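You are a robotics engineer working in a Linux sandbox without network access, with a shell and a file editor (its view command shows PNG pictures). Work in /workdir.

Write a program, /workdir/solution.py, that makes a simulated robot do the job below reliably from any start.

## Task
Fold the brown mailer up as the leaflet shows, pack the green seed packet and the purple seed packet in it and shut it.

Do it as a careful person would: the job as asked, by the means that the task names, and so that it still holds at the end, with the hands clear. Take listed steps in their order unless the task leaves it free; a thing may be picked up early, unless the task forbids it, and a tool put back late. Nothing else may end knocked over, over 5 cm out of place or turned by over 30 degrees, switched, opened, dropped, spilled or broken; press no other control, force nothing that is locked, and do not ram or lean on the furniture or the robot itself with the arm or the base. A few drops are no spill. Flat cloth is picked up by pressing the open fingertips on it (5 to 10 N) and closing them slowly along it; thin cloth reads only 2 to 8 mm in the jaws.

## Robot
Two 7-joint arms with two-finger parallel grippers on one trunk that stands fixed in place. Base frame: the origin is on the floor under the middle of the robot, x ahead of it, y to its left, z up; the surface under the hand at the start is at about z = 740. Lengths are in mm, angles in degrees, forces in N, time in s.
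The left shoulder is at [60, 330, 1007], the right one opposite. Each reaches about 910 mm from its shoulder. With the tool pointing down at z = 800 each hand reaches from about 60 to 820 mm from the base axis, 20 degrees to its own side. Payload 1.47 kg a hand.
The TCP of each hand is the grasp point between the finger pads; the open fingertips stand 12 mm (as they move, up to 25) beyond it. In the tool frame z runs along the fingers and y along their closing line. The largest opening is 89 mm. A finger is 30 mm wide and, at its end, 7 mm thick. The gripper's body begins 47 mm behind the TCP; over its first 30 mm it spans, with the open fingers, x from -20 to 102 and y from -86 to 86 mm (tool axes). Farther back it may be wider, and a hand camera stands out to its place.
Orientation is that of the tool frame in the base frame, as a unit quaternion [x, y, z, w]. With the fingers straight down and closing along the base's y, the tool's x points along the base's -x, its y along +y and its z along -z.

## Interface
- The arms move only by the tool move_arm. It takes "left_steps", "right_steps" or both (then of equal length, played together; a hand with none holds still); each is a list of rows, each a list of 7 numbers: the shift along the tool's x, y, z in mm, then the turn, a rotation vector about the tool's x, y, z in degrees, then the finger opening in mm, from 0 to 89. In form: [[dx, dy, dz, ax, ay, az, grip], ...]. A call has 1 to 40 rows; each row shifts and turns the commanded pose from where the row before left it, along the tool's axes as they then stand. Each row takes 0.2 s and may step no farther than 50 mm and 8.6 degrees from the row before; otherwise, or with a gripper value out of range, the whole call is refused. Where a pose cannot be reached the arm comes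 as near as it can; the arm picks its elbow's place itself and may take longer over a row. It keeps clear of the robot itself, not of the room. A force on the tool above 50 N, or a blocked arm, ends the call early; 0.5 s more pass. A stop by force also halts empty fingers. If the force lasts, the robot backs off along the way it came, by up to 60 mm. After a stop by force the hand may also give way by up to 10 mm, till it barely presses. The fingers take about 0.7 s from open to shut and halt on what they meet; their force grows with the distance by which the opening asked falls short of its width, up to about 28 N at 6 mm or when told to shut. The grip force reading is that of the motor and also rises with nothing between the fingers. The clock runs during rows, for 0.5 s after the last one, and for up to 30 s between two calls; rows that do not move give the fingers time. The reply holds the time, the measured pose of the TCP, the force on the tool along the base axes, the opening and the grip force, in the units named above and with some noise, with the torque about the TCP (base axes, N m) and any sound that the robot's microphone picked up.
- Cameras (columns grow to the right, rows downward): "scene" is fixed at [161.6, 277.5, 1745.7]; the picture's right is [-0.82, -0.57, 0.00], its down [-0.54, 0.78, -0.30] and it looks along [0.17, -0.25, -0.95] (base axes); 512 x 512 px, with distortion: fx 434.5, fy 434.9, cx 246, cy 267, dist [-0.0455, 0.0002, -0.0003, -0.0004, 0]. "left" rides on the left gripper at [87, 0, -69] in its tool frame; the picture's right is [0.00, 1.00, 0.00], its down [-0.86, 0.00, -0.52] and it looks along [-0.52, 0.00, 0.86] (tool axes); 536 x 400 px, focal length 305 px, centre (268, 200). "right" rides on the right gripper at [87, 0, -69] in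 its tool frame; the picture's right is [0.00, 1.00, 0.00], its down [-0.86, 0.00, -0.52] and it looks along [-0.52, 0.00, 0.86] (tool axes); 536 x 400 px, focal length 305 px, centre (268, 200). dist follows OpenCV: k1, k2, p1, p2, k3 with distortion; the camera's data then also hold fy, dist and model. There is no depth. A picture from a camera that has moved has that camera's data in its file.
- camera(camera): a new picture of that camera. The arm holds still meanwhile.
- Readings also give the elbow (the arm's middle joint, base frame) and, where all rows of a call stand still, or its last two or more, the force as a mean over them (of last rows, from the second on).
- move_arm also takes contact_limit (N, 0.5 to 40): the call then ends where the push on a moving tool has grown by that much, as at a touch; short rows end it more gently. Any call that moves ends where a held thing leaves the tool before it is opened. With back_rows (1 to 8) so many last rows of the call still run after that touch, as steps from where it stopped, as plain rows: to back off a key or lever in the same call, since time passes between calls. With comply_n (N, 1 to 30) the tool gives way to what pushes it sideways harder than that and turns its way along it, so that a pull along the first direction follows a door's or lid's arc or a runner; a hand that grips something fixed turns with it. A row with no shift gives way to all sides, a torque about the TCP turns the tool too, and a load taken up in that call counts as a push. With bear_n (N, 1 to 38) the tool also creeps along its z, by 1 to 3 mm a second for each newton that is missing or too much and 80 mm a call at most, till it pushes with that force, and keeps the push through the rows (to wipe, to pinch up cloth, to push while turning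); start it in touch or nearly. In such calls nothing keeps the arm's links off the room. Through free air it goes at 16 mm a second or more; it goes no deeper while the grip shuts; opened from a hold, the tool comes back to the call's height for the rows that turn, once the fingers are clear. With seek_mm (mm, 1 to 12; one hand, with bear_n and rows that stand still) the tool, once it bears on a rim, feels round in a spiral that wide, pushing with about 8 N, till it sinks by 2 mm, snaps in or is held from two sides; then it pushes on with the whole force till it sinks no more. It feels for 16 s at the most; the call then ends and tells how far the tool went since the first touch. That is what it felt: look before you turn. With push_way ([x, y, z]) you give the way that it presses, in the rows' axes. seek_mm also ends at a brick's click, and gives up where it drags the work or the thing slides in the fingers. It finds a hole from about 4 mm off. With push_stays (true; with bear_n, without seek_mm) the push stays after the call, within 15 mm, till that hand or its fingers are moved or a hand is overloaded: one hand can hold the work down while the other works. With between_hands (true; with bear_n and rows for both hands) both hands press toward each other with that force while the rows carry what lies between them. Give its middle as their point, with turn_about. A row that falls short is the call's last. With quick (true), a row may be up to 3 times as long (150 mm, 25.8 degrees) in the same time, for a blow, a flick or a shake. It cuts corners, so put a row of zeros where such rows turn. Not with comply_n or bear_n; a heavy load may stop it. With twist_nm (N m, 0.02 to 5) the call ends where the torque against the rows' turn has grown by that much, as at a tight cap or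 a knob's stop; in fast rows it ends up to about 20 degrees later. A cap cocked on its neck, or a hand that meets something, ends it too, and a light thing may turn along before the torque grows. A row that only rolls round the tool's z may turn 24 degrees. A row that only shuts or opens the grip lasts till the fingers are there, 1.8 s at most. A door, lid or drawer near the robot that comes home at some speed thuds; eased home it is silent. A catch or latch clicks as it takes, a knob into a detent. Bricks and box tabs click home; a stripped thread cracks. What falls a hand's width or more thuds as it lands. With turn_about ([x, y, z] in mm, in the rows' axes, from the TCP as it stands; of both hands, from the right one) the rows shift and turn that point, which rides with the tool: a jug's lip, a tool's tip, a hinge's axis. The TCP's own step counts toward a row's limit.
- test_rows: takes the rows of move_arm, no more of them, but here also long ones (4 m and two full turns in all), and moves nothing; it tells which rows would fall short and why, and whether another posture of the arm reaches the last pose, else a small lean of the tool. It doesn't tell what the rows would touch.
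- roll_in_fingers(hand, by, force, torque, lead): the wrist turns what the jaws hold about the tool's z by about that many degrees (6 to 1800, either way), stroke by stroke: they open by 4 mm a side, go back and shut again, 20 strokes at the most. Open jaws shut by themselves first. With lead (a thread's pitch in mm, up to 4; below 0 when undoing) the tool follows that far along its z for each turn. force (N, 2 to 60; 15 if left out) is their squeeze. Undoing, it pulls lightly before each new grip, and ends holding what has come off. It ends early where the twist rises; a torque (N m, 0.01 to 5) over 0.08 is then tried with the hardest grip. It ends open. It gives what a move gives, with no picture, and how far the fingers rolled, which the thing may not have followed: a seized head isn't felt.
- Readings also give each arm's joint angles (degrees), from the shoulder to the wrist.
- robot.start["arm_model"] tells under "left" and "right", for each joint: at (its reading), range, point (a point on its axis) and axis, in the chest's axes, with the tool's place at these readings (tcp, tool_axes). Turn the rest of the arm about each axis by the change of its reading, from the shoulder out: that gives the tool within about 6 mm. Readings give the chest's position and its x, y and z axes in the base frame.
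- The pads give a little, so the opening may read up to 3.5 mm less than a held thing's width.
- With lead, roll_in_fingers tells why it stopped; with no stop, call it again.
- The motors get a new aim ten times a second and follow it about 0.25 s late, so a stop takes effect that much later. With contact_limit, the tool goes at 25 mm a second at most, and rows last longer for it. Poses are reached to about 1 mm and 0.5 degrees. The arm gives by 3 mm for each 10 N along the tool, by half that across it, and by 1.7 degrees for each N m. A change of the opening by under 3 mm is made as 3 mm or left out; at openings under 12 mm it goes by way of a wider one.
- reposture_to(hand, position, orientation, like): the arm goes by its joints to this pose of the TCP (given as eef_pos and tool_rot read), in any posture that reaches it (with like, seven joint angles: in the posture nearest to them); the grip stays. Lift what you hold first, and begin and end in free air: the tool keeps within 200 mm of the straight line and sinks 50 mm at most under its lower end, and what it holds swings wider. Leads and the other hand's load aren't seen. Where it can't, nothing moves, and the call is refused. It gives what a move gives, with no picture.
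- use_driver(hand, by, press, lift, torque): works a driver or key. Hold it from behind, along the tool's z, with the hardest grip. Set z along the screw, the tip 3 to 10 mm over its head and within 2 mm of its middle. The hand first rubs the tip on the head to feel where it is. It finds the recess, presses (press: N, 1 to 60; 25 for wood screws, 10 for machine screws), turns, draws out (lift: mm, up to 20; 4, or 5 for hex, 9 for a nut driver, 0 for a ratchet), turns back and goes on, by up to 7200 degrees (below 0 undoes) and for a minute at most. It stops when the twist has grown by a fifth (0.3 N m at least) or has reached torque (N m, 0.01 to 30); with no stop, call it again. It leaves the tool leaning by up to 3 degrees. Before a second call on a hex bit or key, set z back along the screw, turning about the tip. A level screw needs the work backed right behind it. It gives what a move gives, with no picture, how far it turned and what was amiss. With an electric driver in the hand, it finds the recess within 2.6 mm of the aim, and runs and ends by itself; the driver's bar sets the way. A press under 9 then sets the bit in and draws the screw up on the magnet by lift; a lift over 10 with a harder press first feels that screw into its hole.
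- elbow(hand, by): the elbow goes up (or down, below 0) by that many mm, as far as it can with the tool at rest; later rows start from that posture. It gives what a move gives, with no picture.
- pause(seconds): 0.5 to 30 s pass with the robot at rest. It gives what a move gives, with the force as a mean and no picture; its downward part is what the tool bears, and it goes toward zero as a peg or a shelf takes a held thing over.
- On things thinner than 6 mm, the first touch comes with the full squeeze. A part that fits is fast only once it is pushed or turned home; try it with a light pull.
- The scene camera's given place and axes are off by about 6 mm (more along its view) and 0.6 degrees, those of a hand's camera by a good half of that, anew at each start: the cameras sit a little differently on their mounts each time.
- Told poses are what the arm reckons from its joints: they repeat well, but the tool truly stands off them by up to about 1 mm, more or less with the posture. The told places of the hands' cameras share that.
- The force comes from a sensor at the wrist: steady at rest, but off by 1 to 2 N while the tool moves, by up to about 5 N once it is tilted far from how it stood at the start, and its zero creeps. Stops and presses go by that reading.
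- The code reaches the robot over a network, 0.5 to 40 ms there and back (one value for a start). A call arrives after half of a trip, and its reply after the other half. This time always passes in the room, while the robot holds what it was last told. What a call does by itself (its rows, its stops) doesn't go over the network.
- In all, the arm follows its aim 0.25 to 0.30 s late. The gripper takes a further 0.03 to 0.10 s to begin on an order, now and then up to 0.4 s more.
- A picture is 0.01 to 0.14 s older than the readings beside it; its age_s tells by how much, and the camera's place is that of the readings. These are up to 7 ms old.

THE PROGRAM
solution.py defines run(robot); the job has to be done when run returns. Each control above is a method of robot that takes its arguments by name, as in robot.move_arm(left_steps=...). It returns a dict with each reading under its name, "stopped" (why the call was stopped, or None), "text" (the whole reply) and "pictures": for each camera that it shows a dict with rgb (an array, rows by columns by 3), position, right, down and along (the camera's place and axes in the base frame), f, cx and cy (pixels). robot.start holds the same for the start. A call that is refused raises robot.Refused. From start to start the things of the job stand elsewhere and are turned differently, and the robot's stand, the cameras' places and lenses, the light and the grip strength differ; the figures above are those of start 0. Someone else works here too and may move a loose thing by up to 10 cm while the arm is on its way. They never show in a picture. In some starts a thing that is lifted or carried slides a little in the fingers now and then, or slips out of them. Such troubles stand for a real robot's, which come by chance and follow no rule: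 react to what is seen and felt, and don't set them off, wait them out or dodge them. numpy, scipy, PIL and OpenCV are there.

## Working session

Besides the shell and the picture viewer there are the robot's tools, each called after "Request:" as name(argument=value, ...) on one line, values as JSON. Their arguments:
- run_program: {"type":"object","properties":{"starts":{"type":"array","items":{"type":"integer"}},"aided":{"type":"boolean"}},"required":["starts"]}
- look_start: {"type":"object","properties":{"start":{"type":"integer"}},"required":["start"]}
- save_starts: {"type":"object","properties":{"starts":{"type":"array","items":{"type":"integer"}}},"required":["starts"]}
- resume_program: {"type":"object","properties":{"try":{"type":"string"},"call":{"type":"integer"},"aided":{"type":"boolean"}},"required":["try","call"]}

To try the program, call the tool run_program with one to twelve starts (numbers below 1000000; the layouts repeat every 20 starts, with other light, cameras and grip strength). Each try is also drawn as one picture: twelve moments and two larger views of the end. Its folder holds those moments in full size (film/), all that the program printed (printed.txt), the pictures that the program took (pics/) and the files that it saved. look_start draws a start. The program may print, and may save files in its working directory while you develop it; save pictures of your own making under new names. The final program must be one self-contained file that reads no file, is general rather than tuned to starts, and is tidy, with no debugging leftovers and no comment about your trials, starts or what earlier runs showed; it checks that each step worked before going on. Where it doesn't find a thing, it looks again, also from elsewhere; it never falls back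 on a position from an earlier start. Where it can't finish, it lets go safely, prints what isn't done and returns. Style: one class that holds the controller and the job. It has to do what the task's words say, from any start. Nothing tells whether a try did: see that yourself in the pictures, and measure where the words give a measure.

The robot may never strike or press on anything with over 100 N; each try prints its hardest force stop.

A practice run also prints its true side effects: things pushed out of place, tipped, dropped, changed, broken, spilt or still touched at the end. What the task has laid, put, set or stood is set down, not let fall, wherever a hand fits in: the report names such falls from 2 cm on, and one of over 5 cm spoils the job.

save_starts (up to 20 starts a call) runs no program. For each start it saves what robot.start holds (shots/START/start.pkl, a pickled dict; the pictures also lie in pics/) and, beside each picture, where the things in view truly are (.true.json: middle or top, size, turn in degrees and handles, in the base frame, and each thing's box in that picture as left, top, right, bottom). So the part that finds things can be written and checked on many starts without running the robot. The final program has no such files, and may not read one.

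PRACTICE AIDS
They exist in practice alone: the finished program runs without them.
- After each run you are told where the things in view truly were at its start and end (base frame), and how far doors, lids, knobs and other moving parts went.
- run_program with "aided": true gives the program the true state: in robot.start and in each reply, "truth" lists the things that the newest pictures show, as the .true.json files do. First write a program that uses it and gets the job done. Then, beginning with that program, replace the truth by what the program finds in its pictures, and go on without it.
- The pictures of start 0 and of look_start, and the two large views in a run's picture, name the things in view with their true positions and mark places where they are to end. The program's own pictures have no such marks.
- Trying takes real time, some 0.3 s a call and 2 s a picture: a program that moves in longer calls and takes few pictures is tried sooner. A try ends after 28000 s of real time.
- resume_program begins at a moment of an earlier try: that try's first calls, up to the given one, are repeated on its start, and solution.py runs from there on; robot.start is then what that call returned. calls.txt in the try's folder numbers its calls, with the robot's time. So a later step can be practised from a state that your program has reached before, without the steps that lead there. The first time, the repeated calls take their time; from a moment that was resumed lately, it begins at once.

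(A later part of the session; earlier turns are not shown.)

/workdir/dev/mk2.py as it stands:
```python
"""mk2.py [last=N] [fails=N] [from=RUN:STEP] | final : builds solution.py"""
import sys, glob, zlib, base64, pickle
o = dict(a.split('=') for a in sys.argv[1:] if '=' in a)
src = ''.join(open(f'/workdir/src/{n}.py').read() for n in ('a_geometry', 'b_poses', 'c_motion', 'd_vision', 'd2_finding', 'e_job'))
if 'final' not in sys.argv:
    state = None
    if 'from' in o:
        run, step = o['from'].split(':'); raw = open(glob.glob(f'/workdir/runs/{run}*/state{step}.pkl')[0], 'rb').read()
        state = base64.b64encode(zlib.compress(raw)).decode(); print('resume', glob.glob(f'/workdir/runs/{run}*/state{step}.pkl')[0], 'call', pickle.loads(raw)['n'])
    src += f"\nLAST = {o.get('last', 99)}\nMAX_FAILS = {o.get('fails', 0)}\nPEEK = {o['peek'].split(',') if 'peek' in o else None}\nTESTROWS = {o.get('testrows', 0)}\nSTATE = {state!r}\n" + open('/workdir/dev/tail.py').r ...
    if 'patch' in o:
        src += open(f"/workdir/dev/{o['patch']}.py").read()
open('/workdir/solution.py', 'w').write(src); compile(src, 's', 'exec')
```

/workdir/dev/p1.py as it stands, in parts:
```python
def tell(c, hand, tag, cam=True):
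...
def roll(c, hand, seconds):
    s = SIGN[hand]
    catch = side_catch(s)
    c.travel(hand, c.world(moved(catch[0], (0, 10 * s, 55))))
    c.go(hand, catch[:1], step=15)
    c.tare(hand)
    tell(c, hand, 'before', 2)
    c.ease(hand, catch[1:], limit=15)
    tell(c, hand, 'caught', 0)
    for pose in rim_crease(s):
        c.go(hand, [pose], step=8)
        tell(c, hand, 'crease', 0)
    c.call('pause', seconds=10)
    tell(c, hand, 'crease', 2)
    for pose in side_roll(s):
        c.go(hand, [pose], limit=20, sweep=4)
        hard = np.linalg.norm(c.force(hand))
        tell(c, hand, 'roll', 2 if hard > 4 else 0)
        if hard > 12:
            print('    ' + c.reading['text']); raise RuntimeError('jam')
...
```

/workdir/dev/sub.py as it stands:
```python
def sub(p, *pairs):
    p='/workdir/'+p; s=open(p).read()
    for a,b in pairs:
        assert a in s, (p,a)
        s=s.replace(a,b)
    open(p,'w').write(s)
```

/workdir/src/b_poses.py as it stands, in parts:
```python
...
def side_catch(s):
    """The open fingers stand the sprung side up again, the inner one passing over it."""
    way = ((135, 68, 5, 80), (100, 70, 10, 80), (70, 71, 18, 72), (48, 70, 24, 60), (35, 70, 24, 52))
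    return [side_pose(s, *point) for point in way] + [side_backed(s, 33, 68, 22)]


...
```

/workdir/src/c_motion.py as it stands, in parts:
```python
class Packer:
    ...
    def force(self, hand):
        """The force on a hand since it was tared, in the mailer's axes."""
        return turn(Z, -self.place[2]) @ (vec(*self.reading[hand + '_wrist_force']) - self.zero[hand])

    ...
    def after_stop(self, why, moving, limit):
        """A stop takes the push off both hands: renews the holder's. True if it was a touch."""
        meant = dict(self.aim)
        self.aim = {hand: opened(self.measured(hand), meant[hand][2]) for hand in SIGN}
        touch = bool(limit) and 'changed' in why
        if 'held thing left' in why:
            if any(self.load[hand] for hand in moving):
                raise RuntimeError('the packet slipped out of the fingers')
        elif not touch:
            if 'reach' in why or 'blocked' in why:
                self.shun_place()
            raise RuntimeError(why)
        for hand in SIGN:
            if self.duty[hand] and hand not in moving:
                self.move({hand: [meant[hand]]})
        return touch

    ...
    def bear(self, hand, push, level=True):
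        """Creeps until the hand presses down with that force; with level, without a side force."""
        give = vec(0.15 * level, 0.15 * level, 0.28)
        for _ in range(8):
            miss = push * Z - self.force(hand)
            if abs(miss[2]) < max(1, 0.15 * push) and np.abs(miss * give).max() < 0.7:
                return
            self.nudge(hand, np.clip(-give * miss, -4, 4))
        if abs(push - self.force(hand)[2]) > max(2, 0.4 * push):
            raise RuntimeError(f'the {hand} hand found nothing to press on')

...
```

```bash
cd /workdir; sed -n '/== 5/,$p' runs/069_start102/notes.txt | cut -c1-250; for r in 069_start113 069_start111; do echo "#### $r"; cat runs/$r/notes.txt | cut -c1-200; done; tail -32 runs/069_start113/log.txt | cut -c1-190
```

```text
== 5 fold the first side call 302 t=490 cpu=14
  [302] bring [464.4 130.4   9.6] -> [460. 130. -10.] by ['right']
  [312] l sees q=0.97 at [458.2 130.1  -9.8] err [ 1.2 -1.9  0.2] 
  [326] r sees q=0.93 at [460.4 131.2  -9.9] err [ 0.4 -0.8  0.1] 
  [330] r sees q=0.93 at [460.8 131.   -9.9] err [ 0.8 -1.   0.1] RFE=96/95 RBE=92/92
  [348] r sees q=0.80 at [461.2 131.3  -9.8] err [ 1.2 -1.7  0.2] 
    352 before tcp[ -16.4 -178.8   79. ] aim[ -16.  -179.2   79.6] w79.9/80.0 G0.0 F[0. 0. 0.] T[10.6  8.9  0. ] BW=86.8 FW=89.4 RBE=92.2 RFE=94.5 RIW=3.6 RR=42.2 RW=44.1 RWi=1.4
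    355 caught tcp[-16.3 -67.1  78.6] aim[-16.  -66.7  79.1] w50.0/48.2 G0.8 F[ 0.  -2.   0.7] T[-0.   6.1  1. ]
    356 crease tcp[-16.  -71.2  81.9] aim[-16.  -71.1  81.6] w40.3/39.6 G0.0 F[-0.3 -1.2  1.2] T[2.1 5.4 1. ]
    357 crease tcp[-16.  -75.1  82.5] aim[-16.  -75.4  81.9] w31.7/31.0 G0.1 F[-0.1 -0.7  2.1] T[-0.7  3.9  1. ]
    358 crease tcp[-16.  -72.9  81.7] aim[-16.  -73.4  80.3] w30.4/29.9 G1.1 F[-0.3 -1.6  2.7] T[2.1 5.4 3. ]
    359 crease tcp[-15.8 -71.5  80.2] aim[-16.  -71.9  78.6] w30.4/30.0 G0.9 F[-0.7 -1.   3.4] T[6.6 3.2 1. ]
    360 crease tcp[-15.9 -70.6  78.6] aim[-16.  -70.8  76.4] w30.8/30.2 G1.6 F[-0.8 -1.9  4. ] T[-2.   5.7  3. ]
    361 crease tcp[-15.8 -70.3  76.9] aim[-16.  -70.8  73.4] w32.0/30.2 G2.7 F[-1.5 -2.9  6.7] T[-4.1  6.4  5. ]
    362 crease tcp[-15.7 -70.1  76.5] aim[-16.  -70.8  73.4] w32.0/30.2 G2.9 F[-1.1 -1.9  5.5] T[-0.3  2.   4. ] BW=86.8 FW=89.3 RBE=93.0 RFE=94.1 RIW=8.3 RR=99.1 RW=90.5 RWi=1.3
    365 roll tcp[-16.2 -66.7  74.6] aim[-16.  -67.   73.8] w36.4/35.0 G0.7 F[-0.7 -1.1  2.7] T[2.1 5.4 3. ]
    366 roll tcp[-16.  -62.9  72.3] aim[-16.  -63.2  71.4] w41.2/39.7 G1.3 F[-0.1 -0.7  3. ] T[3.3 4.6 1. ]
    367 roll tcp[-15.8 -61.   68.2] aim[-16.  -61.   66.4] w43.2/41.6 G3.0 F[-0.9 -1.7  4.2] T[-2.7  9.7  3. ] BW=86.8 FW=89.3 RBE=92.4 RFE=93.6 RIW=15.2 RR=99.6 RW=90.5 RWi=1.3
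    370 roll tcp[-15.8 -59.6  62.5] aim[-16.  -60.4  59.6] w43.6/40.5 G4.1 F[-1.5 -3.3  6.6] T[3.9 6.8 6. ] BW=86.9 FW=89.4 RBE=92.2 RFE=93.2 RIW=28.5 RR=99.7 RW=90.5 RWi=1.3
    373 roll tcp[-15.6 -61.6  53.8] aim[-16.  -62.4  51.9] w39.6/38.2 G2.6 F[0.3 0.1 3.4] T[7.9 1.4 7. ]
    376 roll tcp[-15.4 -66.3  47.3] aim[-16.  -66.5  46.4] w30.4/31.4 G1.0 F[-1.   2.3 -1. ] T[6.4 4.1 1. ]
    377 roll tcp[-15.7 -68.8  46.6] aim[-16.  -70.4  45.1] w25.9/23.3 G6.7 F[-1.3  3.6 -0.3] T[31.2  7.4  0. ]
    378 roll tcp[-15.7 -70.5  47.4] aim[-16.  -73.1  43.8] w19.6/17.7 G5.2 F[-1.1  3.2  2.9] T[33.9 15.  -1. ] BW=86.8 FW=89.7 RBE=91.2 RFE=91.3 RIW=90.2 RR=77.9 RW=90.3 RWi=1.3
  [386] drag_tab_down<fold_side: stopped=None heard: click 
  [397] r sees q=0.87 at [461.2 132.   -9.7] err [ 1.2 -1.   0.3] RW=91/90
  [410] r sees q=0.87 at [460.7 132.   -9.7] err [ 0.7 -1.   0.3] RW=91/90
#### 069_start113
== 0 find the mailer call 0 t=0 cpu=0
  calibrated table 740.0 [-4.2  1.7  0.3 -0.7 -0.2  0. ] [-3.3  0.2  1.7 -0.  -0.2  0.3] q=0.96 at [366.4  72.7  10.5] err [0.4 0.7 0.5] 
  packets {'green': array([ 300.2, -214.1,   15.4]), 'purple': array([ 562. , -177. ,   25.1])} white {'left': array([1. , 1. , 0.9]), 'right': array([1.2, 1.1, 1.1])}
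== 1 fold the front wall up call 39 t=55 cpu=3
  [39] bring [366.4  72.7  10.5] -> [370.  70.   0.] by ['left', 'right']
  [43] l sees q=0.76 at [365.9  73.3  11.1] err [-0.1  1.3  1.1] 
  [67] l sees q=0.96 at [367.2  71.6   4.6] err [-0.8  1.6 -0.4] 
  [71] l sees q=0.90 at [365.   72.1   4.9] err [-3.   2.1 -0.1] 
  [81] r sees q=0.96 at [368.7  70.2   4.5] err [ 0.7  0.2 -0.5] 
  [107] r sees q=0.94 at [374.7  71.1   5. ] err [1.7 0.1 0. ] FW=88/88
== 2 fold the back wall up call 112 t=166 cpu=6
  [118] l sees q=0.96 at [369.2  72.4   5. ] err [-0.8  1.4  0. ] FW=89/88 BW=0/0
  [122] l sees q=0.59 at [364.3  70.1   5.1] err [-5.7 -0.9  0.1] LFE=-12/-17 FW=93/88 RFE=-12/-17
  [130] r sees q=0.96 at [371.4  70.6   4.6] err [ 1.4  0.6 -0.4] LFE=-12/-17
  [152] r sees q=0.93 at [373.5  71.8   4.7] err [ 2.5  0.8 -0.3] tilt 1 LFE=-12/-17 BW=36/31 L=-6/-1
  [169] l sees q=0.93 at [369.8  72.6   5.1] err [-1.2  1.6  0.1] L=-6/-1
  [182] l sees q=0.88 at [370.2  71.7   5.3] err [-0.8  0.7  0.3] BW=88/87
fold the back wall up: the left hand found nothing to press on
     bear:796 < pinch:1410 < fold_back:1539 [195]
too many failures
#### 069_start111
== 0 find the mailer call 0 t=0 cpu=1
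  calibrated table 740.0 [ 1.1 -0.9 -8.2  0.  -0.5  0.1] [-2.1 -3.2 -2.3 -0.1  0.2  0.1] q=0.98 at [420.2  80.7 -28.7] err [ 0.2 -0.3  0.3] 
  packets {'green': array([ 353.3, -237.3,   -9.8]), 'purple': array([ 516.6, -214.6,   96.4])} white {'left': array([0.9, 0.9, 0.8]), 'right': array([0.9, 0.9, 0.9])}
== 1 fold the front wall up call 39 t=56 cpu=4
  [39] bring [420.2  80.7 -28.7] -> [415.  85. -10.] by ['left', 'right']
  [44] l sees q=0.79 at [420.9  80.2 -28.1] err [ 0.9 -0.8  0.9] 
  [68] l sees q=0.97 at [418.8  84.3 -18. ] err [-0.2  1.3  0. ] 
  [68] bring [418.8  84.3 -18. ] -> [415.  85. -10.] by ['left', 'right']
  [72] l sees q=0.79 at [419.8  83.3 -17.6] err [0.8 0.3 0.4] 
  [97] l sees q=0.98 at [418.5  84.6 -14. ] err [-0.5  0.6 -0. ] 
  [101] l sees q=0.88 at [419.   85.2 -13.6] err [0.  1.2 0.4] 
  [112] r sees q=0.95 at [418.7  85.  -14.2] err [-0.3  2.  -0.2] 
  [138] r sees q=0.92 at [424.9  83.1 -13.6] err [1.9 1.1 0.4] FW=87/88
== 2 fold the back wall up call 144 t=209 cpu=6
  [150] l sees q=0.96 at [421.2  84.2 -13.6] err [0.2 1.2 0.4] FW=88/88 BW=0/0
  [150] bring [421.2  84.2 -13.6] -> [415.  85.   0.] by ['left']
  [154] l sees q=0.65 at [416.5  84.8 -12.8] err [-4.5  1.8  1.2] LFE=-8/-13 FW=92/88
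  [167] r sees q=0.96 at [417.4  84.    0.1] err [ 1.4 -0.   0.1] LFE=-8/-13
  [171] r sees q=0.95 at [417.4  84.1   0.2] err [1.4 0.1 0.2] LFE=-8/-13
  [181] fold_back: stopped=stopped in row 20 (left hand): the held thing left the tool; the commanded pose is now the measured one  
  [195] r sees q=0.95 at [410.   87.    1.7] err [ 1.   0.  -0.3] tilt 1 LFE=-8/-13 BW=22/19
fold the back wall up: the back wall stands at 22 degrees only
     check:1455 < fold_back:1524 [195]
too many failures
158 237s bear<hold l [317.4 113.4 794.1] w2.7 F[-1.6  0.8  3.7] | r [386.9 -89.2 766.3] w60.9 F[-1.7 -1.6  7.9]  
159 237s bear<hold l [317.4 113.4 794.1] w2.7 F[-1.4  0.7  3.4] | r [387.1 -89.  765.6] w62.4 F[-3.4 -2.4 16.4]  
160 238s bear<hold l [317.4 113.4 794.1] w2.7 F[-1.4  0.9  3.6] | r [387.4 -88.8 765.2] w63.2 F[-3.9 -2.1 21.1]  
161 239s bear<hold l [317.4 113.4 794.1] w2.7 F[-1.3  0.7  3.6] | r [387.2 -88.8 765.1] w63.6 F[-4.7 -2.6 23.3]  
162 240s bear<hold l [317.4 113.4 794.1] w2.7 F[-1.2  0.7  3.4] | r [386.9 -88.9 765.1] w63.6 F[-4.  -2.2 23. ]  
163 240s let_go<fold_back l [317.6 113.2 794.8] w2.7 F[ 0.1 -1.7  1.4] | r [386.9 -88.9 765.1] w63.6 F[-4.  -2.3 23.1]  
164 242s set_grip<let_go<fold_back l [316.6 114.  793.7] w30.0 F[-0.9  0.5  0.2] | r [386.8 -88.9 765.1] w63.6 F[-4.  -2.1 23. ]  
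165 244s let_go<fold_back l [315.  129.  858.3] w30.0 F[-1.   0.7  0.2] | r [386.8 -88.9 765.1] w63.6 F[-4.1 -2.4 22.8]  
167 246s travel<look<fold_back l [359.1 118.4 979. ] w0.0 F[ 0.   0.8 -0.3] | r [386.8 -88.9 765.1] w63.6 F[-3.9 -2.  22.7]  
168 247s snap<snap<glance<glance<look<fold_back l [359.  118.4 978.8] w0.0 F[ 0.   0.9 -0.3] | r [386.8 -88.9 765.1] w63.6 F[-3.9 -2.1 22.9]  
171 251s travel<fold_back l [560.  240.2 813.1] w0.0 F[0.1 1.  0.8] | r [386.9 -88.8 765.1] w63.6 F[-4.1 -1.8 22.9]  
172 252s fold_back l [565.  186.  804.2] w0.0 F[-0.3  0.9  0.9] | r [386.9 -88.8 765.1] w63.2 F[-4.  -1.7 22.7]  
173 258s fold_back l [400.   73.9 796.9] w0.0 F[1.  0.1 3.9] | r [387.  -88.7 765.2] w63.6 F[-4. -2. 23.]  
174 258s drive_home<fold_back l [398.2  73.6 794.6] w0.0 F[3.4 1.8 7.4] | r [387.  -88.7 765.2] w63.6 F[-3.8 -2.3 22.8]  
175 259s drive_home<fold_back l [396.8  73.7 793.2] w0.0 F[ 3.1  2.1 11. ] | r [387.  -88.7 765.2] w63.6 F[-3.9 -2.1 22.8]  
176 260s drive_home<fold_back l [395.5  73.5 791.8] w0.0 F[ 2.7  3.7 14.5] | r [387.  -88.7 765.2] w63.6 F[-3.8 -2.1 22.7]  
177 275s drive_home<fold_back<<module> l [393.6  73.4 789. ] w0.0 F[1.8 2.3 9.5] | r [387.  -88.7 765.2] w63.6 F[-3.6 -2.1 22.5]  
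178 279s fold_back l [499.8 144.  841.4] w0.0 F[-0.3  0.8  0.8] | r [387.1 -88.7 765.2] w63.6 F[-3.7 -2.1 22.9]  
180 283s travel<look<fold_back l [354.6 119.3 977.4] w0.0 F[-0.1  0.9  0. ] | r [387.1 -88.7 765.2] w63.6 F[-3.4 -2.  22.5]  
181 284s snap<snap<glance<glance<look<fold_back l [354.7 119.3 977.5] w0.0 F[-0.3  0.8  0.1] | r [387.1 -88.7 765.2] w63.6 F[-3.8 -2.2 22.5]  
184 287s travel<hover<pinch<fold_back l [311.  127.6 851.8] w39.9 F[-1.1  0.6  0.3] | r [387.1 -88.6 765.2] w63.6 F[-3.6 -2.1 22.6]  
185 290s ease<pinch<fold_back l [311.9 112.6 792.1] w39.9 F[-1.   0.6  0.3] | r [387.1 -88.6 765.2] w63.6 F[-3.6 -2.  22.3]  
186 291s pinch<fold_back l [316.9 113.  791.3] w14.1 F[-1.3  0.5  0.1] | r [387.1 -88.6 765.2] w63.6 F[-3.8 -2.2 22.7]  
187 293s set_grip<pinch<fold_back l [317.  112.9 791.4] w2.7 F[0.1 0.2 0.2] | r [387.1 -88.6 765.2] w63.6 F[-3.8 -2.2 22.5]  
188 293s bear<pinch l [317.1 112.9 791.3] w2.7 F[-1.   0.5  4.1] | r [387.1 -88.6 765.2] w63.6 F[-3.8 -2.2 22.3]  
189 294s bear<pinch l [317.2 113.  791.3] w2.7 F[-2.9  2.2  9.4] | r [387.1 -88.6 765.2] w63.6 F[-3.8 -2.1 22.4]  
190 295s bear<pinch l [317.3 112.9 791.2] w2.7 F[-3.   2.4  9.3] | r [387.1 -88.6 765.2] w63.6 F[-3.8 -2.2 22.5]  
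191 296s bear<pinch l [317.3 112.9 791.2] w3.1 F[-2.7  1.9  9.7] | r [387.1 -88.6 765.2] w63.6 F[-3.7 -2.2 22.5]  
192 296s bear<pinch l [317.2 112.9 791.2] w3.1 F[-1.1  0.2  4.4] | r [387.1 -88.6 765.2] w63.6 F[-3.6 -2.2 22.5]  
193 297s bear<pinch l [317.3 112.9 791.2] w3.1 F[-3.2  2.4  9.7] | r [387.1 -88.6 765.2] w63.6 F[-3.6 -2.2 22.4]  
194 298s bear<pinch l [317.3 112.9 791.2] w3.1 F[-3.3  2.6 10.3] | r [387.1 -88.6 765.2] w63.6 F[-3.8 -2.1 22.5]  
195 299s bear<pinch l [317.3 112.9 791.2] w3.1 F[-0.9 -0.2  3.5] | r [387.1 -88.6 765.2] w63.6 F[-3.7 -2.6 22.7]  
```

```bash
cd /workdir; tail -42 runs/069_start111/log.txt | cut -c1-190
```

```text
142 207s bear<let_go l [458.3  75.1 761.6] w89.3 F[ 2.3 -1.7  7.5] | r [369.6  38.  974.7] w0.0 F[0.  0.  0.3]  
143 207s bear<let_go l [458.   75.5 761.7] w89.3 F[ 1.3 -0.8  5.9] | r [369.6  38.1 974.7] w0.0 F[-0.1  0.   0.2]  
144 209s let_go<fold_front l [455.8  76.9 803.7] w88.9 F[-0.6 -0.6  0.2] | r [369.7  38.  974.7] w0.0 F[0.  0.  0.2]  
146 213s withdraw<look<fold_back l [456.   76.6 803.9] w88.9 F[-0.2 -0.9  0.2] | r [ 329.5 -420.  1070. ] w0.0 F[ 0.4 -0.3  0. ]  
148 218s travel<look<fold_back l [425.2 132.8 978.1] w0.0 F[-0.2 -0.6  0.2] | r [ 329.5 -420.  1069.9] w0.0 F[ 0.5 -0.2  0.2]  
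149 219s snap<snap<glance<glance<look<fold_back l [425.2 132.7 977.9] w0.0 F[-0.1 -0.6  0.1] | r [ 329.5 -420.  1069.9] w0.0 F[0.3 0.  0.2]  
152 223s travel<hover<pinch<bring l [386.5 155.6 851.6] w40.0 F[0.2 0.  0.1] | r [ 329.5 -420.  1069.9] w0.0 F[ 0.3 -0.1  0.3]  
153 224s snap<snap<glance<glance<hover<pinch l [386.6 155.4 851.9] w40.0 F[0.3 0.  0.1] | r [ 329.5 -420.  1069.9] w0.0 F[ 0.3 -0.1  0.3]  
155 228s ease<pinch<bring l [383.9 140.7 790.9] w40.0 F[ 0.2 -0.2  0. ] | r [ 329.4 -420.  1069.9] w0.0 F[ 0.3 -0.1  0.2]  
156 228s pinch<bring<bring l [385.  139.6 790.9] w14.0 F[ 0.2 -0.2  0.1] | r [ 329.5 -420.  1069.9] w0.0 F[ 0.4 -0.1  0.2]  
157 230s set_grip<pinch<bring<bring l [385.  139.6 790.9] w2.9 F[ 0.3 -0.1  0.1] | r [ 329.5 -420.  1069.9] w0.0 F[ 0.3 -0.1  0.3]  
158 231s bear<pinch l [385.4 139.4 790.7] w2.9 F[-0.9  0.7  4.6] | r [ 329.4 -420.  1069.9] w0.0 F[ 0.4 -0.1  0.2]  
159 231s bear<pinch l [385.7 139.4 790.7] w2.9 F[-0.6  0.2  4.2] | r [ 329.4 -420.  1069.9] w0.0 F[ 0.4 -0.2  0.3]  
160 232s bear<pinch l [385.9 139.4 790.7] w2.9 F[-1.6 -0.6  8.6] | r [ 329.4 -420.  1069.9] w0.0 F[ 0.3 -0.2  0.3]  
161 233s bring<bring l [385.4 139.9 790.7] w2.9 F[ 0.6 -0.5  2.7] | r [ 329.5 -420.  1069.9] w0.0 F[ 0.4 -0.1  0.3]  
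162 235s bring<bring<station<fold_back l [366.5 130.6 790.5] w2.9 F[1.6 0.  3.7] | r [ 329.4 -420.  1069.9] w0.0 F[0.3 0.  0.3]  
163 236s bear<bring l [366.5 130.4 790.5] w2.9 F[0.1 1.1 7.3] | r [ 329.4 -420.  1069.9] w0.0 F[ 0.2 -0.2  0.3]  
165 240s travel<look<bring<bring l [366.6 129.8 790.7] w2.9 F[ 0.6 -0.4  6.3] | r [405.2  37.  978.3] w0.0 F[ 0.1 -0.2 -0.1]  
166 242s snap<snap<glance<glance<look<bring l [366.6 129.8 790.7] w2.9 F[ 0.5 -0.8  5.6] | r [405.2  36.7 978.4] w0.0 F[-0.1 -0.2  0. ]  
169 244s travel<look<fold_back l [366.6 129.8 790.7] w2.9 F[ 1.  -0.9  5.2] | r [407.   35.9 978.2] w0.0 F[ 0.1 -0.1  0.3]  
170 245s snap<snap<glance<glance<look<fold_back l [366.6 129.8 790.7] w2.9 F[ 0.9 -0.8  5.5] | r [407.   35.9 978.3] w0.0 F[ 0.1 -0.3  0.2]  
173 250s travel<hover<hold<fold_back l [366.6 129.7 790.7] w2.9 F[ 0.7 -1.2  5.6] | r [498.2  34.8 826.7] w0.0 F[ 0.3 -0.2  0.1]  
174 252s hold<fold_back l [366.6 129.6 790.7] w2.9 F[ 0.4 -1.1  5.9] | r [498.   34.8 786.2] w0.0 F[ 0.  -0.3  0.4]  
175 253s hold<fold_back l [366.1 129.7 790.7] w2.9 F[0.9 0.2 0.6] | r [497.9  34.4 770.7] w0.0 F[-0.4 -0.6  1. ] stopped in row 6 (right hand): the force on the tool changed by as much as wa
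176 254s after_stop l [366.8 130.2 790.7] w2.9 F[-0.5 -1.7  4.8] | r [498.   34.2 770.8] w0.0 F[ 0.1 -0.6  0.5]  
177 255s bear<hold l [366.9 130.5 790.6] w2.9 F[-0.3 -0.5  5.2] | r [498.2  34.3 769.8] w0.0 F[-1.9 -2.1  6.3]  
178 256s bear<hold l [367.  130.6 790.6] w2.9 F[ 0.1 -0.1  4.9] | r [498.3  34.5 769.4] w0.0 F[-2.7 -3.4 11.6]  
179 256s bear<hold l [367.  130.6 790.5] w2.9 F[ 0.4 -0.9  3.9] | r [498.4  34.5 769.3] w0.0 F[-4.  -3.4 14.9]  
180 257s bear<hold l [367.  130.6 790.5] w2.9 F[0.1 0.1 4. ] | r [498.3  34.4 769.3] w0.0 F[-3.2 -3.3 16. ]  
181 262s fold_back l [497.1 131.2 881. ] w0.0 F[-0.2 -0.4  0.3] | r [499.4  35.3 770.3] w0.0 F[-0.4 -1.4  2.9] stopped in row 20 (left hand): the held thing left the tool; the commanded pose
182 263s after_stop l [496.9 131.2 881.2] w0.0 F[ 0.  -0.2  0.2] | r [499.4  35.3 769.3] w0.0 F[-1.9 -1.9 16. ]  
183 266s fold_back l [513.6 131.5 877.7] w0.0 F[ 0.  -0.4  0.2] | r [499.4  35.3 769.2] w0.0 F[-1.9 -1.7 16. ]  
184 269s fold_back l [389.3 131.9 839.4] w0.0 F[ 0.6 -0.3  0.3] | r [499.5  35.3 769.2] w0.0 F[-1.7 -1.7 15.9]  
185 270s bear<let_go l [389.6 132.  839.4] w0.0 F[ 0.4 -0.2  0.5] | r [499.5  35.3 769.3] w0.0 F[ 0.4  0.2 10.8]  
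186 271s bear<let_go l [389.7 132.  839.4] w0.0 F[ 0.5 -0.3  0.5] | r [499.4  35.3 769.5] w0.0 F[1.2 1.  8.6]  
187 272s bear<let_go l [389.7 132.  839.4] w0.0 F[ 0.3 -0.5  0.6] | r [499.4  35.3 769.6] w0.0 F[2.  1.7 6.8]  
188 272s bear<let_go l [389.7 132.  839.4] w0.0 F[ 0.5 -0.3  0.6] | r [499.4  35.3 769.6] w0.0 F[1.9 1.6 6.7]  
189 273s bear<let_go l [389.7 132.  839.4] w0.0 F[ 0.5 -0.3  0.4] | r [499.5  35.4 769.7] w0.0 F[1.  0.3 6. ]  
190 274s let_go<fold_back l [389.7 132.  839.2] w0.0 F[ 0.4 -0.2  0.3] | r [497.   33.4 810.1] w0.0 F[ 0.2 -0.4  0.2]  
191 276s fold_back l [365.5 131.5 790.5] w0.0 F[-0.2  0.2 -0.2] | r [496.9  33.6 810. ] w0.0 F[ 0.1 -0.4  0.1]  
193 282s travel<look<fold_back l [366.  131.4 790.9] w0.0 F[0.2 0.1 0.2] | r [381.6  27.8 973.4] w0.0 F[0.1 0.  0.2]  
194 282s snap<snap<glance<glance<look<fold_back l [366.  131.4 790.9] w0.0 F[0.3 0.1 0. ] | r [381.5  27.9 973.3] w0.0 F[ 0.  -0.1  0.1]  
```

```bash
cd /workdir; python - <<'E'
exec(open('/workdir/dev/sub.py').read())
sub('src/b_poses.py', ("way = ((135, 68, 5, 80), (100, 70, 10, 80), (70, 71, 18, 72), (48, 70, 24, 60), (35, 70, 24, 52))",
    "way = ((150, 72, 32, 60), (100, 72, 32, 60), (70, 72, 28, 60), (48, 70, 24, 60), (35, 70, 24, 52))"))
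sub('src/c_motion.py', ("""        if abs(push - self.force(hand)[2]) > max(2, 0.4 * push):
""", """        if self.force(hand)[2] < 0.25 * push:
"""), ("""                raise RuntimeError('the packet slipped out of the fingers')
""", """                raise RuntimeError('the packet slipped out of the fingers')
            if any(self.duty[hand] == 'pinch' and self.reading[hand + '_width'] < 1.2 for hand in moving):
                raise RuntimeError('the front wall slipped out of the fingers')
"""))
sub('dev/p1.py', ("tell(c, hand, 'before', 2)", "tell(c, hand, 'before', 1)"), ("    tell(c, hand, 'crease', 2)\n", ""), ("2 if hard > 4 else 0", "2 if hard > 12 else 0"))
E
python dev/mk2.py last=6 fails=2 patch=p1
```

```text
(no output)
```

Request:
run_program(starts=[113,111,114,102], aided=true)

```text
start 113: the program ran to its end; ended at 769 s after 451 calls; force stops 1, the hardest at 50 N; side effects: none; picture: runs/070_start113/film.png
truly, at the start (base frame, mm): brown mailer middle [366.0, 72.0, 741.0], turned -80.0 degrees; seed packet middle [300.0, -214.0, 749.0], turned -75.0 degrees; brown mailer inside top [370.0, 73.0, 743.0], turned -80.0 degrees; seed packet middle [564.0, -177.0, 749.0], turned -65.0 degrees; brown mailer left back ear middle [425.0, 181.0, 741.0], turned to 0.0 degrees (shut 90.0, open 0.0); brown mailer back wall middle [445.0, 86.0, 741.0], turned to -0.0 degrees (shut 90.0, open 0.0); brown mailer left lid wing middle [505.0, 188.0, 741.0], turned to 0.0 degrees (shut 90.0, open 0.0); divider middle [395.0, 311.0, 789.0], turned 0.0 degrees; brown mailer lid middle [521.0, 100.0, 741.0], turned to -0.0 degrees (shut 90.0, open 0.0); brown mailer left outer wall middle [346.0, 179.0, 741.0], turned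 to -0.0 degrees (shut 90.0, open 0.0); brown mailer left wall top middle [340.0, 212.0, 741.0], turned to -0.0 degrees (shut 90.0, open 0.0); brown mailer left inner wall middle [334.0, 245.0, 741.0], turned to -0.0 degrees (shut 90.0, open 0.0); brown mailer right back ear middle [460.0, -9.0, 741.0], turned to 0.0 degrees (shut 90.0, open 0.0); brown mailer tuck flap middle [594.0, 114.0, 741.0], turned to -0.0 degrees (shut 90.0, open 0.0); brown mailer right lid wing middle [537.0, 13.0, 741.0], turned to 0.0 degrees (shut 90.0, open 0.0); short slat middle [395.0, 345.0, 770.0], turned 0.0 degrees
truly, at the end (base frame, mm): brown mailer middle [357.0, -83.0, 741.0], turned -30.0 degrees; seed packet middle [300.0, -214.0, 749.0], turned -75.0 degrees; brown mailer inside top [359.0, -80.0, 743.0], turned -30.0 degrees; seed packet middle [630.0, 208.0, 749.0], turned 167.0 degrees; brown mailer tuck flap middle [382.0, -40.0, 924.0], turned to -0.0 degrees (shut 90.0, open 0.0); brown mailer right lid wing middle [459.0, -86.0, 850.0], turned to 1.3 degrees (shut 90.0, open 0.0); brown mailer lid middle [382.0, -40.0, 850.0], turned to 1.2 degrees (shut 90.0, open 0.0); brown mailer right wall top middle [421.0, -122.0, 802.0], turned to 93.6 degrees (shut 90.0, open 0.0); brown mailer left lid wing middle [305.0, 5.0, 850.0], turned to 0.9 degrees (shut 90.0, open 0.0); brown mailer right inner wall middle [418.0, -120.0, 772.0], turned to 85.7 degrees (shut 90.0, open 0.0); brown mailer right outer wall middle [424.0, -123.0, 772.0], turned to 89.6 degrees (shut 90.0, open 0.0); brown mailer right front ear middle [407.0, -145.0, 770.0], turned to 89.4 degrees (shut 90.0, open 0.0); brown mailer right back ear middle [436.0, -97.0, 771.0], turned to 89.4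 degrees (shut 90.0, open 0.0); brown mailer front wall middle [332.0, -126.0, 772.0], turned to 90.2 degrees (shut 90.0, open 0.0); brown mailer back wall middle [382.0, -41.0, 772.0], turned to 88.7 degrees (shut 90.0, open 0.0); brown mailer left front ear middle [280.0, -71.0, 770.0], turned to 97.9 degrees (shut 90.0, open 0.0)
truly, parts that move: brown mailer left back ear turns from 90 (shut) to 0 (open) degrees: 0 at the start, -22.3 to 155.5 on the way, 91 at the end; brown mailer back wall turns from 90 (shut) to 0 (open) degrees: -0 at the start, -0 to 145.9 on the way, 88.7 at the end; brown mailer left lid wing turns from 90 (shut) to 0 (open) degrees: 0 at the start, 0 to 1.4 on the way, 0.9 at the end; brown mailer lid turns from 90 (shut) to 0 (open) degrees: -0 at the start, -1 to 10.3 on the way, 1.2 at the end; brown mailer left outer wall turns from 90 (shut) to 0 (open) degrees: -0 at the start, -0 to 9.9 on the way, 0.8 at the end; brown mailer left wall top turns from 90 (shut) to 0 (open) degrees: -0 at the start, -0 to 0.5 on the way, 0.1 at the end; brown mailer left inner wall turns from 90 (shut) to 0 (open) degrees: -0 at the start, -0.1 to -0 on the way, -0.1 at the end; brown mailer right back ear turns from 90 (shut) to 0 (open) degrees: 0 at the start, -22.3 to 159.5 on the way, 89.4 at the end
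  [97] lift_edge<<genexpr><fold_front: stopped=stopped in row 3 (left hand): the force on the tool passed its limit at 50 N (the readings are from after the stop); the commanded pose is now the measured one  
fold the front wall up: stopped in row 3 (left hand): the force on the tool passed its limit at 50 N (the readings are from after the stop); the commanded pose is now the measured one
  [323] park purple from [ 562.1 -177.4   24.8]
  [344] parked at [627.5 201.3  77.5] [(300.0, -214.0, 749.0, 15.0, 0), (630.0, 208.0, 749.0, 257.0, 0)]
fold the second side: there is no room on the table for this step
fold the second side: there is no room on the table for this step
too many failures

start 111: the program ran to its end; ended at 711 s after 416 calls; force stops 0; side effects: none; picture: runs/070_start111/film.png
truly, at the start (base frame, mm): brown mailer middle [420.0, 81.0, 741.0], turned -119.0 degrees; seed packet middle [352.0, -237.0, 749.0], turned 80.0 degrees; brown mailer inside top [423.0, 79.0, 743.0], turned -119.0 degrees; seed packet middle [517.0, -215.0, 749.0], turned 7.0 degrees; drive brush middle [486.0, -323.0, 769.0], turned -90.0 degrees; short brush middle [470.0, -391.0, 769.0], turned -90.0 degrees; roller rest middle [470.0, -356.0, 747.0], turned -90.0 degrees; brusher frame middle [507.0, -543.0, 791.0], turned -90.0 degrees; bearing keeper middle [359.0, -506.0, 758.0], turned 0.0 degrees; brown mailer front wall middle [350.0, 119.0, 741.0], turned to 0.0 degrees (shut 90.0, open 0.0); brown mailer right lid wing middle [514.0, -74.0, 741.0], turned to 0.0 degrees (shut 90.0, open 0.0); brown mailer right front ear middle [305.0, 34.0, 741.0], turned to -0.0 degrees (shut 90.0, open 0.0); brown mailer left front ear middle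 [398.0, 203.0, 741.0], turned to -0.0 degrees (shut 90.0, open 0.0); brown mailer right outer wall middle [367.0, -15.0, 741.0], turned to -0.0 degrees (shut 90.0, open 0.0); brown mailer left outer wall middle [473.0, 176.0, 741.0], turned to -0.0 degrees (shut 90.0, open 0.0); bearing keeper middle [307.0, -506.0, 758.0], turned 0.0 degrees
truly, at the end (base frame, mm): brown mailer middle [433.0, 147.0, 741.0], turned -130.0 degrees; seed packet middle [352.0, -237.0, 749.0], turned 80.0 degrees; brown mailer inside top [436.0, 144.0, 743.0], turned -130.0 degrees; seed packet middle [517.0, -215.0, 749.0], turned 7.0 degrees; brown mailer tuck flap middle [472.0, 114.0, 924.0], turned to -0.0 degrees (shut 90.0, open 0.0); brown mailer left lid wing middle [528.0, 183.0, 850.0], turned to 1.3 degrees (shut 90.0, open 0.0); brown mailer lid middle [471.0, 114.0, 850.0], turned to 1.1 degrees (shut 90.0, open 0.0); brown mailer left wall top middle [481.0, 204.0, 802.0], turned to 93.0 degrees (shut 90.0, open 0.0); brown mailer right lid wing middle [414.0, 46.0, 850.0], turned to -0.3 degrees (shut 90.0, open 0.0); brown mailer left inner wall middle [478.0, 201.0, 772.0], turned to 86.3 degrees (shut 90.0, open 0.0); brown mailer left outer wall middle [483.0, 207.0, 772.0], turned to 89.5 degrees (shut 90.0, open 0.0); brown mailer front wall middle [395.0, 178.0, 772.0], turned to 90.1 degrees (shut 90.0, open 0.0); brown mailer back wall middle [471.0, 115.0, 772.0], turned to 88.7 degrees (shut 90.0, open 0.0); brown mailer right front ear middle [364.0, 108.0, 770.0], turned to 94.2 degrees (shut 90.0, open 0.0); brown mailer right back ear middle [407.0, 72.0, 771.0], turned to 94.0 degrees (shut 90.0, open 0.0); divider middle [445.0, 361.0, 789.0], turned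 0.0 degrees
truly, parts that move: brown mailer front wall turns from 90 (shut) to 0 (open) degrees: 0 at the start, 0 to 146.9 on the way, 90.1 at the end; brown mailer right lid wing turns from 90 (shut) to 0 (open) degrees: 0 at the start, -0.3 to 1.2 on the way, -0.3 at the end; brown mailer right front ear turns from 90 (shut) to 0 (open) degrees: -0 at the start, -27.9 to 161.1 on the way, 94.2 at the end; brown mailer left front ear turns from 90 (shut) to 0 (open) degrees: -0 at the start, -27.9 to 162.9 on the way, 89.4 at the end; brown mailer right outer wall turns from 90 (shut) to 0 (open) degrees: -0 at the start, -0.1 to 10 on the way, 0.6 at the end; brown mailer left outer wall turns from 90 (shut) to 0 (open) degrees: -0 at the start, -0 to 90.5 on the way, 89.5 at the end; brown mailer right inner wall turns from 90 (shut) to 0 (open) degrees: -0 at the start, -0 to 0.7 on the way, 0.1 at the end; brown mailer right back ear turns from 90 (shut) to 0 (open) degrees: 0 at the start, -25.7 to 160.2 on the way, 94 at the end
fold the second side: there is no room on the table for this step
fold the second side: there is no room on the table for this step
fold the second side: there is no room on the table for this step
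too many failures

start 114: the program ran to its end; ended at 785 s after 453 calls; force stops 0; side effects: none; picture: runs/070_start114/film.png
truly, at the start (base frame, mm): brown mailer middle [407.0, 93.0, 741.0], turned -118.0 degrees; seed packet middle [383.0, -242.0, 749.0], turned 110.0 degrees; brown mailer inside top [410.0, 91.0, 743.0], turned -118.0 degrees; seed packet middle [493.0, -173.0, 749.0], turned -152.0 degrees; drive brush middle [436.0, -323.0, 769.0], turned -90.0 degrees; brown mailer left outer wall middle [457.0, 189.0, 741.0], turned to -0.0 degrees (shut 90.0, open 0.0); brown mailer right lid wing middle [505.0, -59.0, 741.0], turned to 0.0 degrees (shut 90.0, open 0.0); brown mailer right back ear middle [431.0, -29.0, 741.0], turned to 0.0 degrees (shut 90.0, open 0.0); brown mailer left wall top middle [473.0, 219.0, 741.0], turned to -0.0 degrees (shut 90.0, open 0.0); brown mailer left front ear middle [382.0, 214.0, 741.0], turned to -0.0 degrees (shut 90.0, open 0.0); brown mailer right inner wall middle [325.0, -63.0, 741.0], turned to -0.0 degrees (shut 90.0, open 0.0); brown mailer left back ear middle [521.0, 142.0, 741.0], turned to 0.0 degrees (shut 90.0, open 0.0); brown mailer right wall top middle [341.0, -34.0, 741.0], turned to -0.0 degrees (shut 90.0, open 0.0); brown mailer left inner wall middle [488.0, 248.0, 741.0], turned to -0.0 degrees (shut 90.0, open 0.0); short brush middle [420.0, -391.0, 769.0], turned -90.0 degrees; roller rest middle [420.0, -356.0, 747.0], turned -90.0 degrees
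truly, at the end (base frame, mm): brown mailer middle [371.0, -64.0, 741.0], turned -30.0 degrees; seed packet middle [383.0, -242.0, 749.0], turned 110.0 degrees; brown mailer inside top [373.0, -60.0, 743.0], turned -30.0 degrees; seed packet middle [647.0, -242.0, 749.0], turned -37.0 degrees; brown mailer tuck flap middle [396.0, -20.0, 924.0], turned to -0.0 degrees (shut 90.0, open 0.0); brown mailer right lid wing middle [473.0, -65.0, 850.0], turned to 1.2 degrees (shut 90.0, open 0.0); brown mailer lid middle [396.0, -20.0, 850.0], turned to 1.1 degrees (shut 90.0, open 0.0); brown mailer right wall top middle [436.0, -101.0, 802.0], turned to 92.3 degrees (shut 90.0, open 0.0); brown mailer left lid wing middle [318.0, 24.0, 850.0], turned to 0.3 degrees (shut 90.0, open 0.0); brown mailer right inner wall middle [433.0, -99.0, 773.0], turned to 87.0 degrees (shut 90.0, open 0.0); brown mailer right outer wall middle [439.0, -103.0, 772.0], turned to 89.5 degrees (shut 90.0, open 0.0); brown mailer right front ear middle [422.0, -125.0, 771.0], turned to 89.4 degrees (shut 90.0, open 0.0); brown mailer right back ear middle [450.0, -77.0, 771.0], turned to 89.4 degrees (shut 90.0, open 0.0); brown mailer front wall middle [346.0, -106.0, 772.0], turned to 90.0 degrees (shut 90.0, open 0.0); brown mailer back wall middle [395.0, -21.0, 772.0], turned to 88.7 degrees (shut 90.0, open 0.0); brown mailer left front ear middle [294.0, -52.0, 771.0], turned to 96.1 degrees (shut 90.0, open 0.0)
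truly, parts that move: brown mailer left outer wall turns from 90 (shut) to 0 (open) degrees: -0 at the start, -0.1 to 9.3 on the way, 0.7 at the end; brown mailer right lid wing turns from 90 (shut) to 0 (open) degrees: 0 at the start, 0 to 6.6 on the way, 1.2 at the end; brown mailer right back ear turns from 90 (shut) to 0 (open) degrees: 0 at the start, -26.4 to 158.4 on the way, 89.4 at the end; brown mailer left wall top turns from 90 (shut) to 0 (open) degrees: -0 at the start, -0.8 to 0.2 on the way, -0.4 at the end; brown mailer left front ear turns from 90 (shut) to 0 (open) degrees: -0 at the start, -27.9 to 165.1 on the way, 96.1 at the end; brown mailer right inner wall turns from 90 (shut) to 0 (open) degrees: -0 at the start, -0 to 109 on the way, 87 at the end; brown mailer left back ear turns from 90 (shut) to 0 (open) degrees: 0 at the start, -26.4 to 157 on the way, 91.3 at the end; brown mailer right wall top turns from 90 (shut) to 0 (open) degrees: -0 at the start, -0 to 99.3 on the way, 92.3 at the end
  [315] park purple from [ 492.2 -173.3  117.7]
  [334] parked at [ 645.6 -245.7   53.8] [(383.0, -242.0, 749.0, 200.0, 0), (647.0, -242.0, 749.0, 53.0, 0)]
fold the second side: there is no room on the table for this step
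fold the second side: there is no room on the table for this step
fold the second side: there is no room on the table for this step
too many failures

start 102: the program ran to its end; ended at 552 s after 317 calls; force stops 0; side effects: none; picture: runs/070_start102/film.png
truly, at the start (base frame, mm): brown mailer middle [457.0, 101.0, 741.0], turned -64.0 degrees; seed packet middle [386.0, -119.0, 749.0], turned -129.0 degrees; brown mailer inside top [460.0, 102.0, 743.0], turned -64.0 degrees; seed packet middle [605.0, -161.0, 749.0], turned 127.0 degrees; brown mailer left outer wall middle [409.0, 199.0, 741.0], turned to -0.0 degrees (shut 90.0, open 0.0); brown mailer left wall top middle [395.0, 229.0, 741.0], turned to -0.0 degrees (shut 90.0, open 0.0); brown mailer left back ear middle [485.0, 221.0, 741.0], turned to 0.0 degrees (shut 90.0, open 0.0); drive brush middle [536.0, -273.0, 769.0], turned -90.0 degrees; brown mailer left front ear middle [345.0, 154.0, 741.0], turned to -0.0 degrees (shut 90.0, open 0.0); brown mailer back wall middle [528.0, 135.0, 741.0], turned to -0.0 degrees (shut 90.0, open 0.0); brown mailer left inner wall middle [380.0, 259.0, 741.0], turned to -0.0 degrees (shut 90.0, open 0.0); brown mailer front wall middle [385.0, 66.0, 741.0], turned to 0.0 degrees (shut 90.0, open 0.0); brown mailer left lid wing middle [560.0, 249.0, 741.0], turned to 0.0 degrees (shut 90.0, open 0.0); short brush middle [520.0, -341.0, 769.0], turned -90.0 degrees; roller rest middle [520.0, -306.0, 747.0], turned -90.0 degrees; brown mailer lid middle [598.0, 169.0, 741.0], turned to -0.0 degrees (shut 90.0, open 0.0)
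truly, at the end (base frame, mm): brown mailer middle [464.0, 132.0, 741.0], turned -81.0 degrees; seed packet middle [386.0, -119.0, 749.0], turned -129.0 degrees; brown mailer inside top [467.0, 133.0, 743.0], turned -81.0 degrees; seed packet middle [605.0, -161.0, 749.0], turned 127.0 degrees; brown mailer tuck flap middle [542.0, 145.0, 921.0], turned to -0.0 degrees (shut 90.0, open 0.0); brown mailer left lid wing middle [515.0, 231.0, 848.0], turned to -0.2 degrees (shut 90.0, open 0.0); brown mailer lid middle [530.0, 143.0, 848.0], turned to 0.6 degrees (shut 90.0, open 0.0); brown mailer right lid wing middle [545.0, 55.0, 848.0], turned to -0.0 degrees (shut 90.0, open 0.0); brown mailer left front ear middle [420.0, 198.0, 773.0], turned to 97.0 degrees (shut 90.0, open 0.0); brown mailer left back ear middle [484.0, 210.0, 774.0], turned to 93.0 degrees (shut 90.0, open 0.0); brown mailer front wall middle [411.0, 123.0, 771.0], turned to 81.1 degrees (shut 90.0, open 0.0); brown mailer back wall middle [517.0, 141.0, 772.0], turned to 80.0 degrees (shut 90.0, open 0.0); brown mailer right front ear middle [444.0, 55.0, 773.0], turned to 94.9 degrees (shut 90.0, open 0.0); brown mailer right back ear middle [508.0, 65.0, 774.0], turned to 92.9 degrees (shut 90.0, open 0.0); brown mailer left outer wall middle [446.0, 239.0, 742.0], turned to 0.0 degrees (shut 90.0, open 0.0); brown mailer left wall top middle [440.0, 273.0, 742.0], turned to 0.2 degrees (shut 90.0, open 0.0)
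truly, parts that move: brown mailer left outer wall turns from 90 (shut) to 0 (open) degrees: -0 at the start, -0 to 0.5 on the way, 0 at the end; brown mailer left wall top turns from 90 (shut) to 0 (open) degrees: -0 at the start, -0 to 0.4 on the way, 0.2 at the end; brown mailer left back ear turns from 90 (shut) to 0 (open) degrees: 0 at the start, -27.6 to 158.9 on the way, 93 at the end; brown mailer left front ear turns from 90 (shut) to 0 (open) degrees: -0 at the start, -27.9 to 164.8 on the way, 97 at the end; brown mailer back wall turns from 90 (shut) to 0 (open) degrees: -0 at the start, -0 to 147.7 on the way, 80 at the end; brown mailer left inner wall turns from 90 (shut) to 0 (open) degrees: -0 at the start, -0 to -0 on the way, -0 at the end; brown mailer front wall turns from 90 (shut) to 0 (open) degrees: 0 at the start, 0 to 146.9 on the way, 81.1 at the end; brown mailer left lid wing turns from 90 (shut) to 0 (open) degrees: 0 at the start, -0.2 to 1.4 on the way, -0.2 at the end
fold the first side: there is no room on the table for this step
fold the first side: there is no room on the table for this step
fold the first side: there is no room on the table for this step
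too many failures
```

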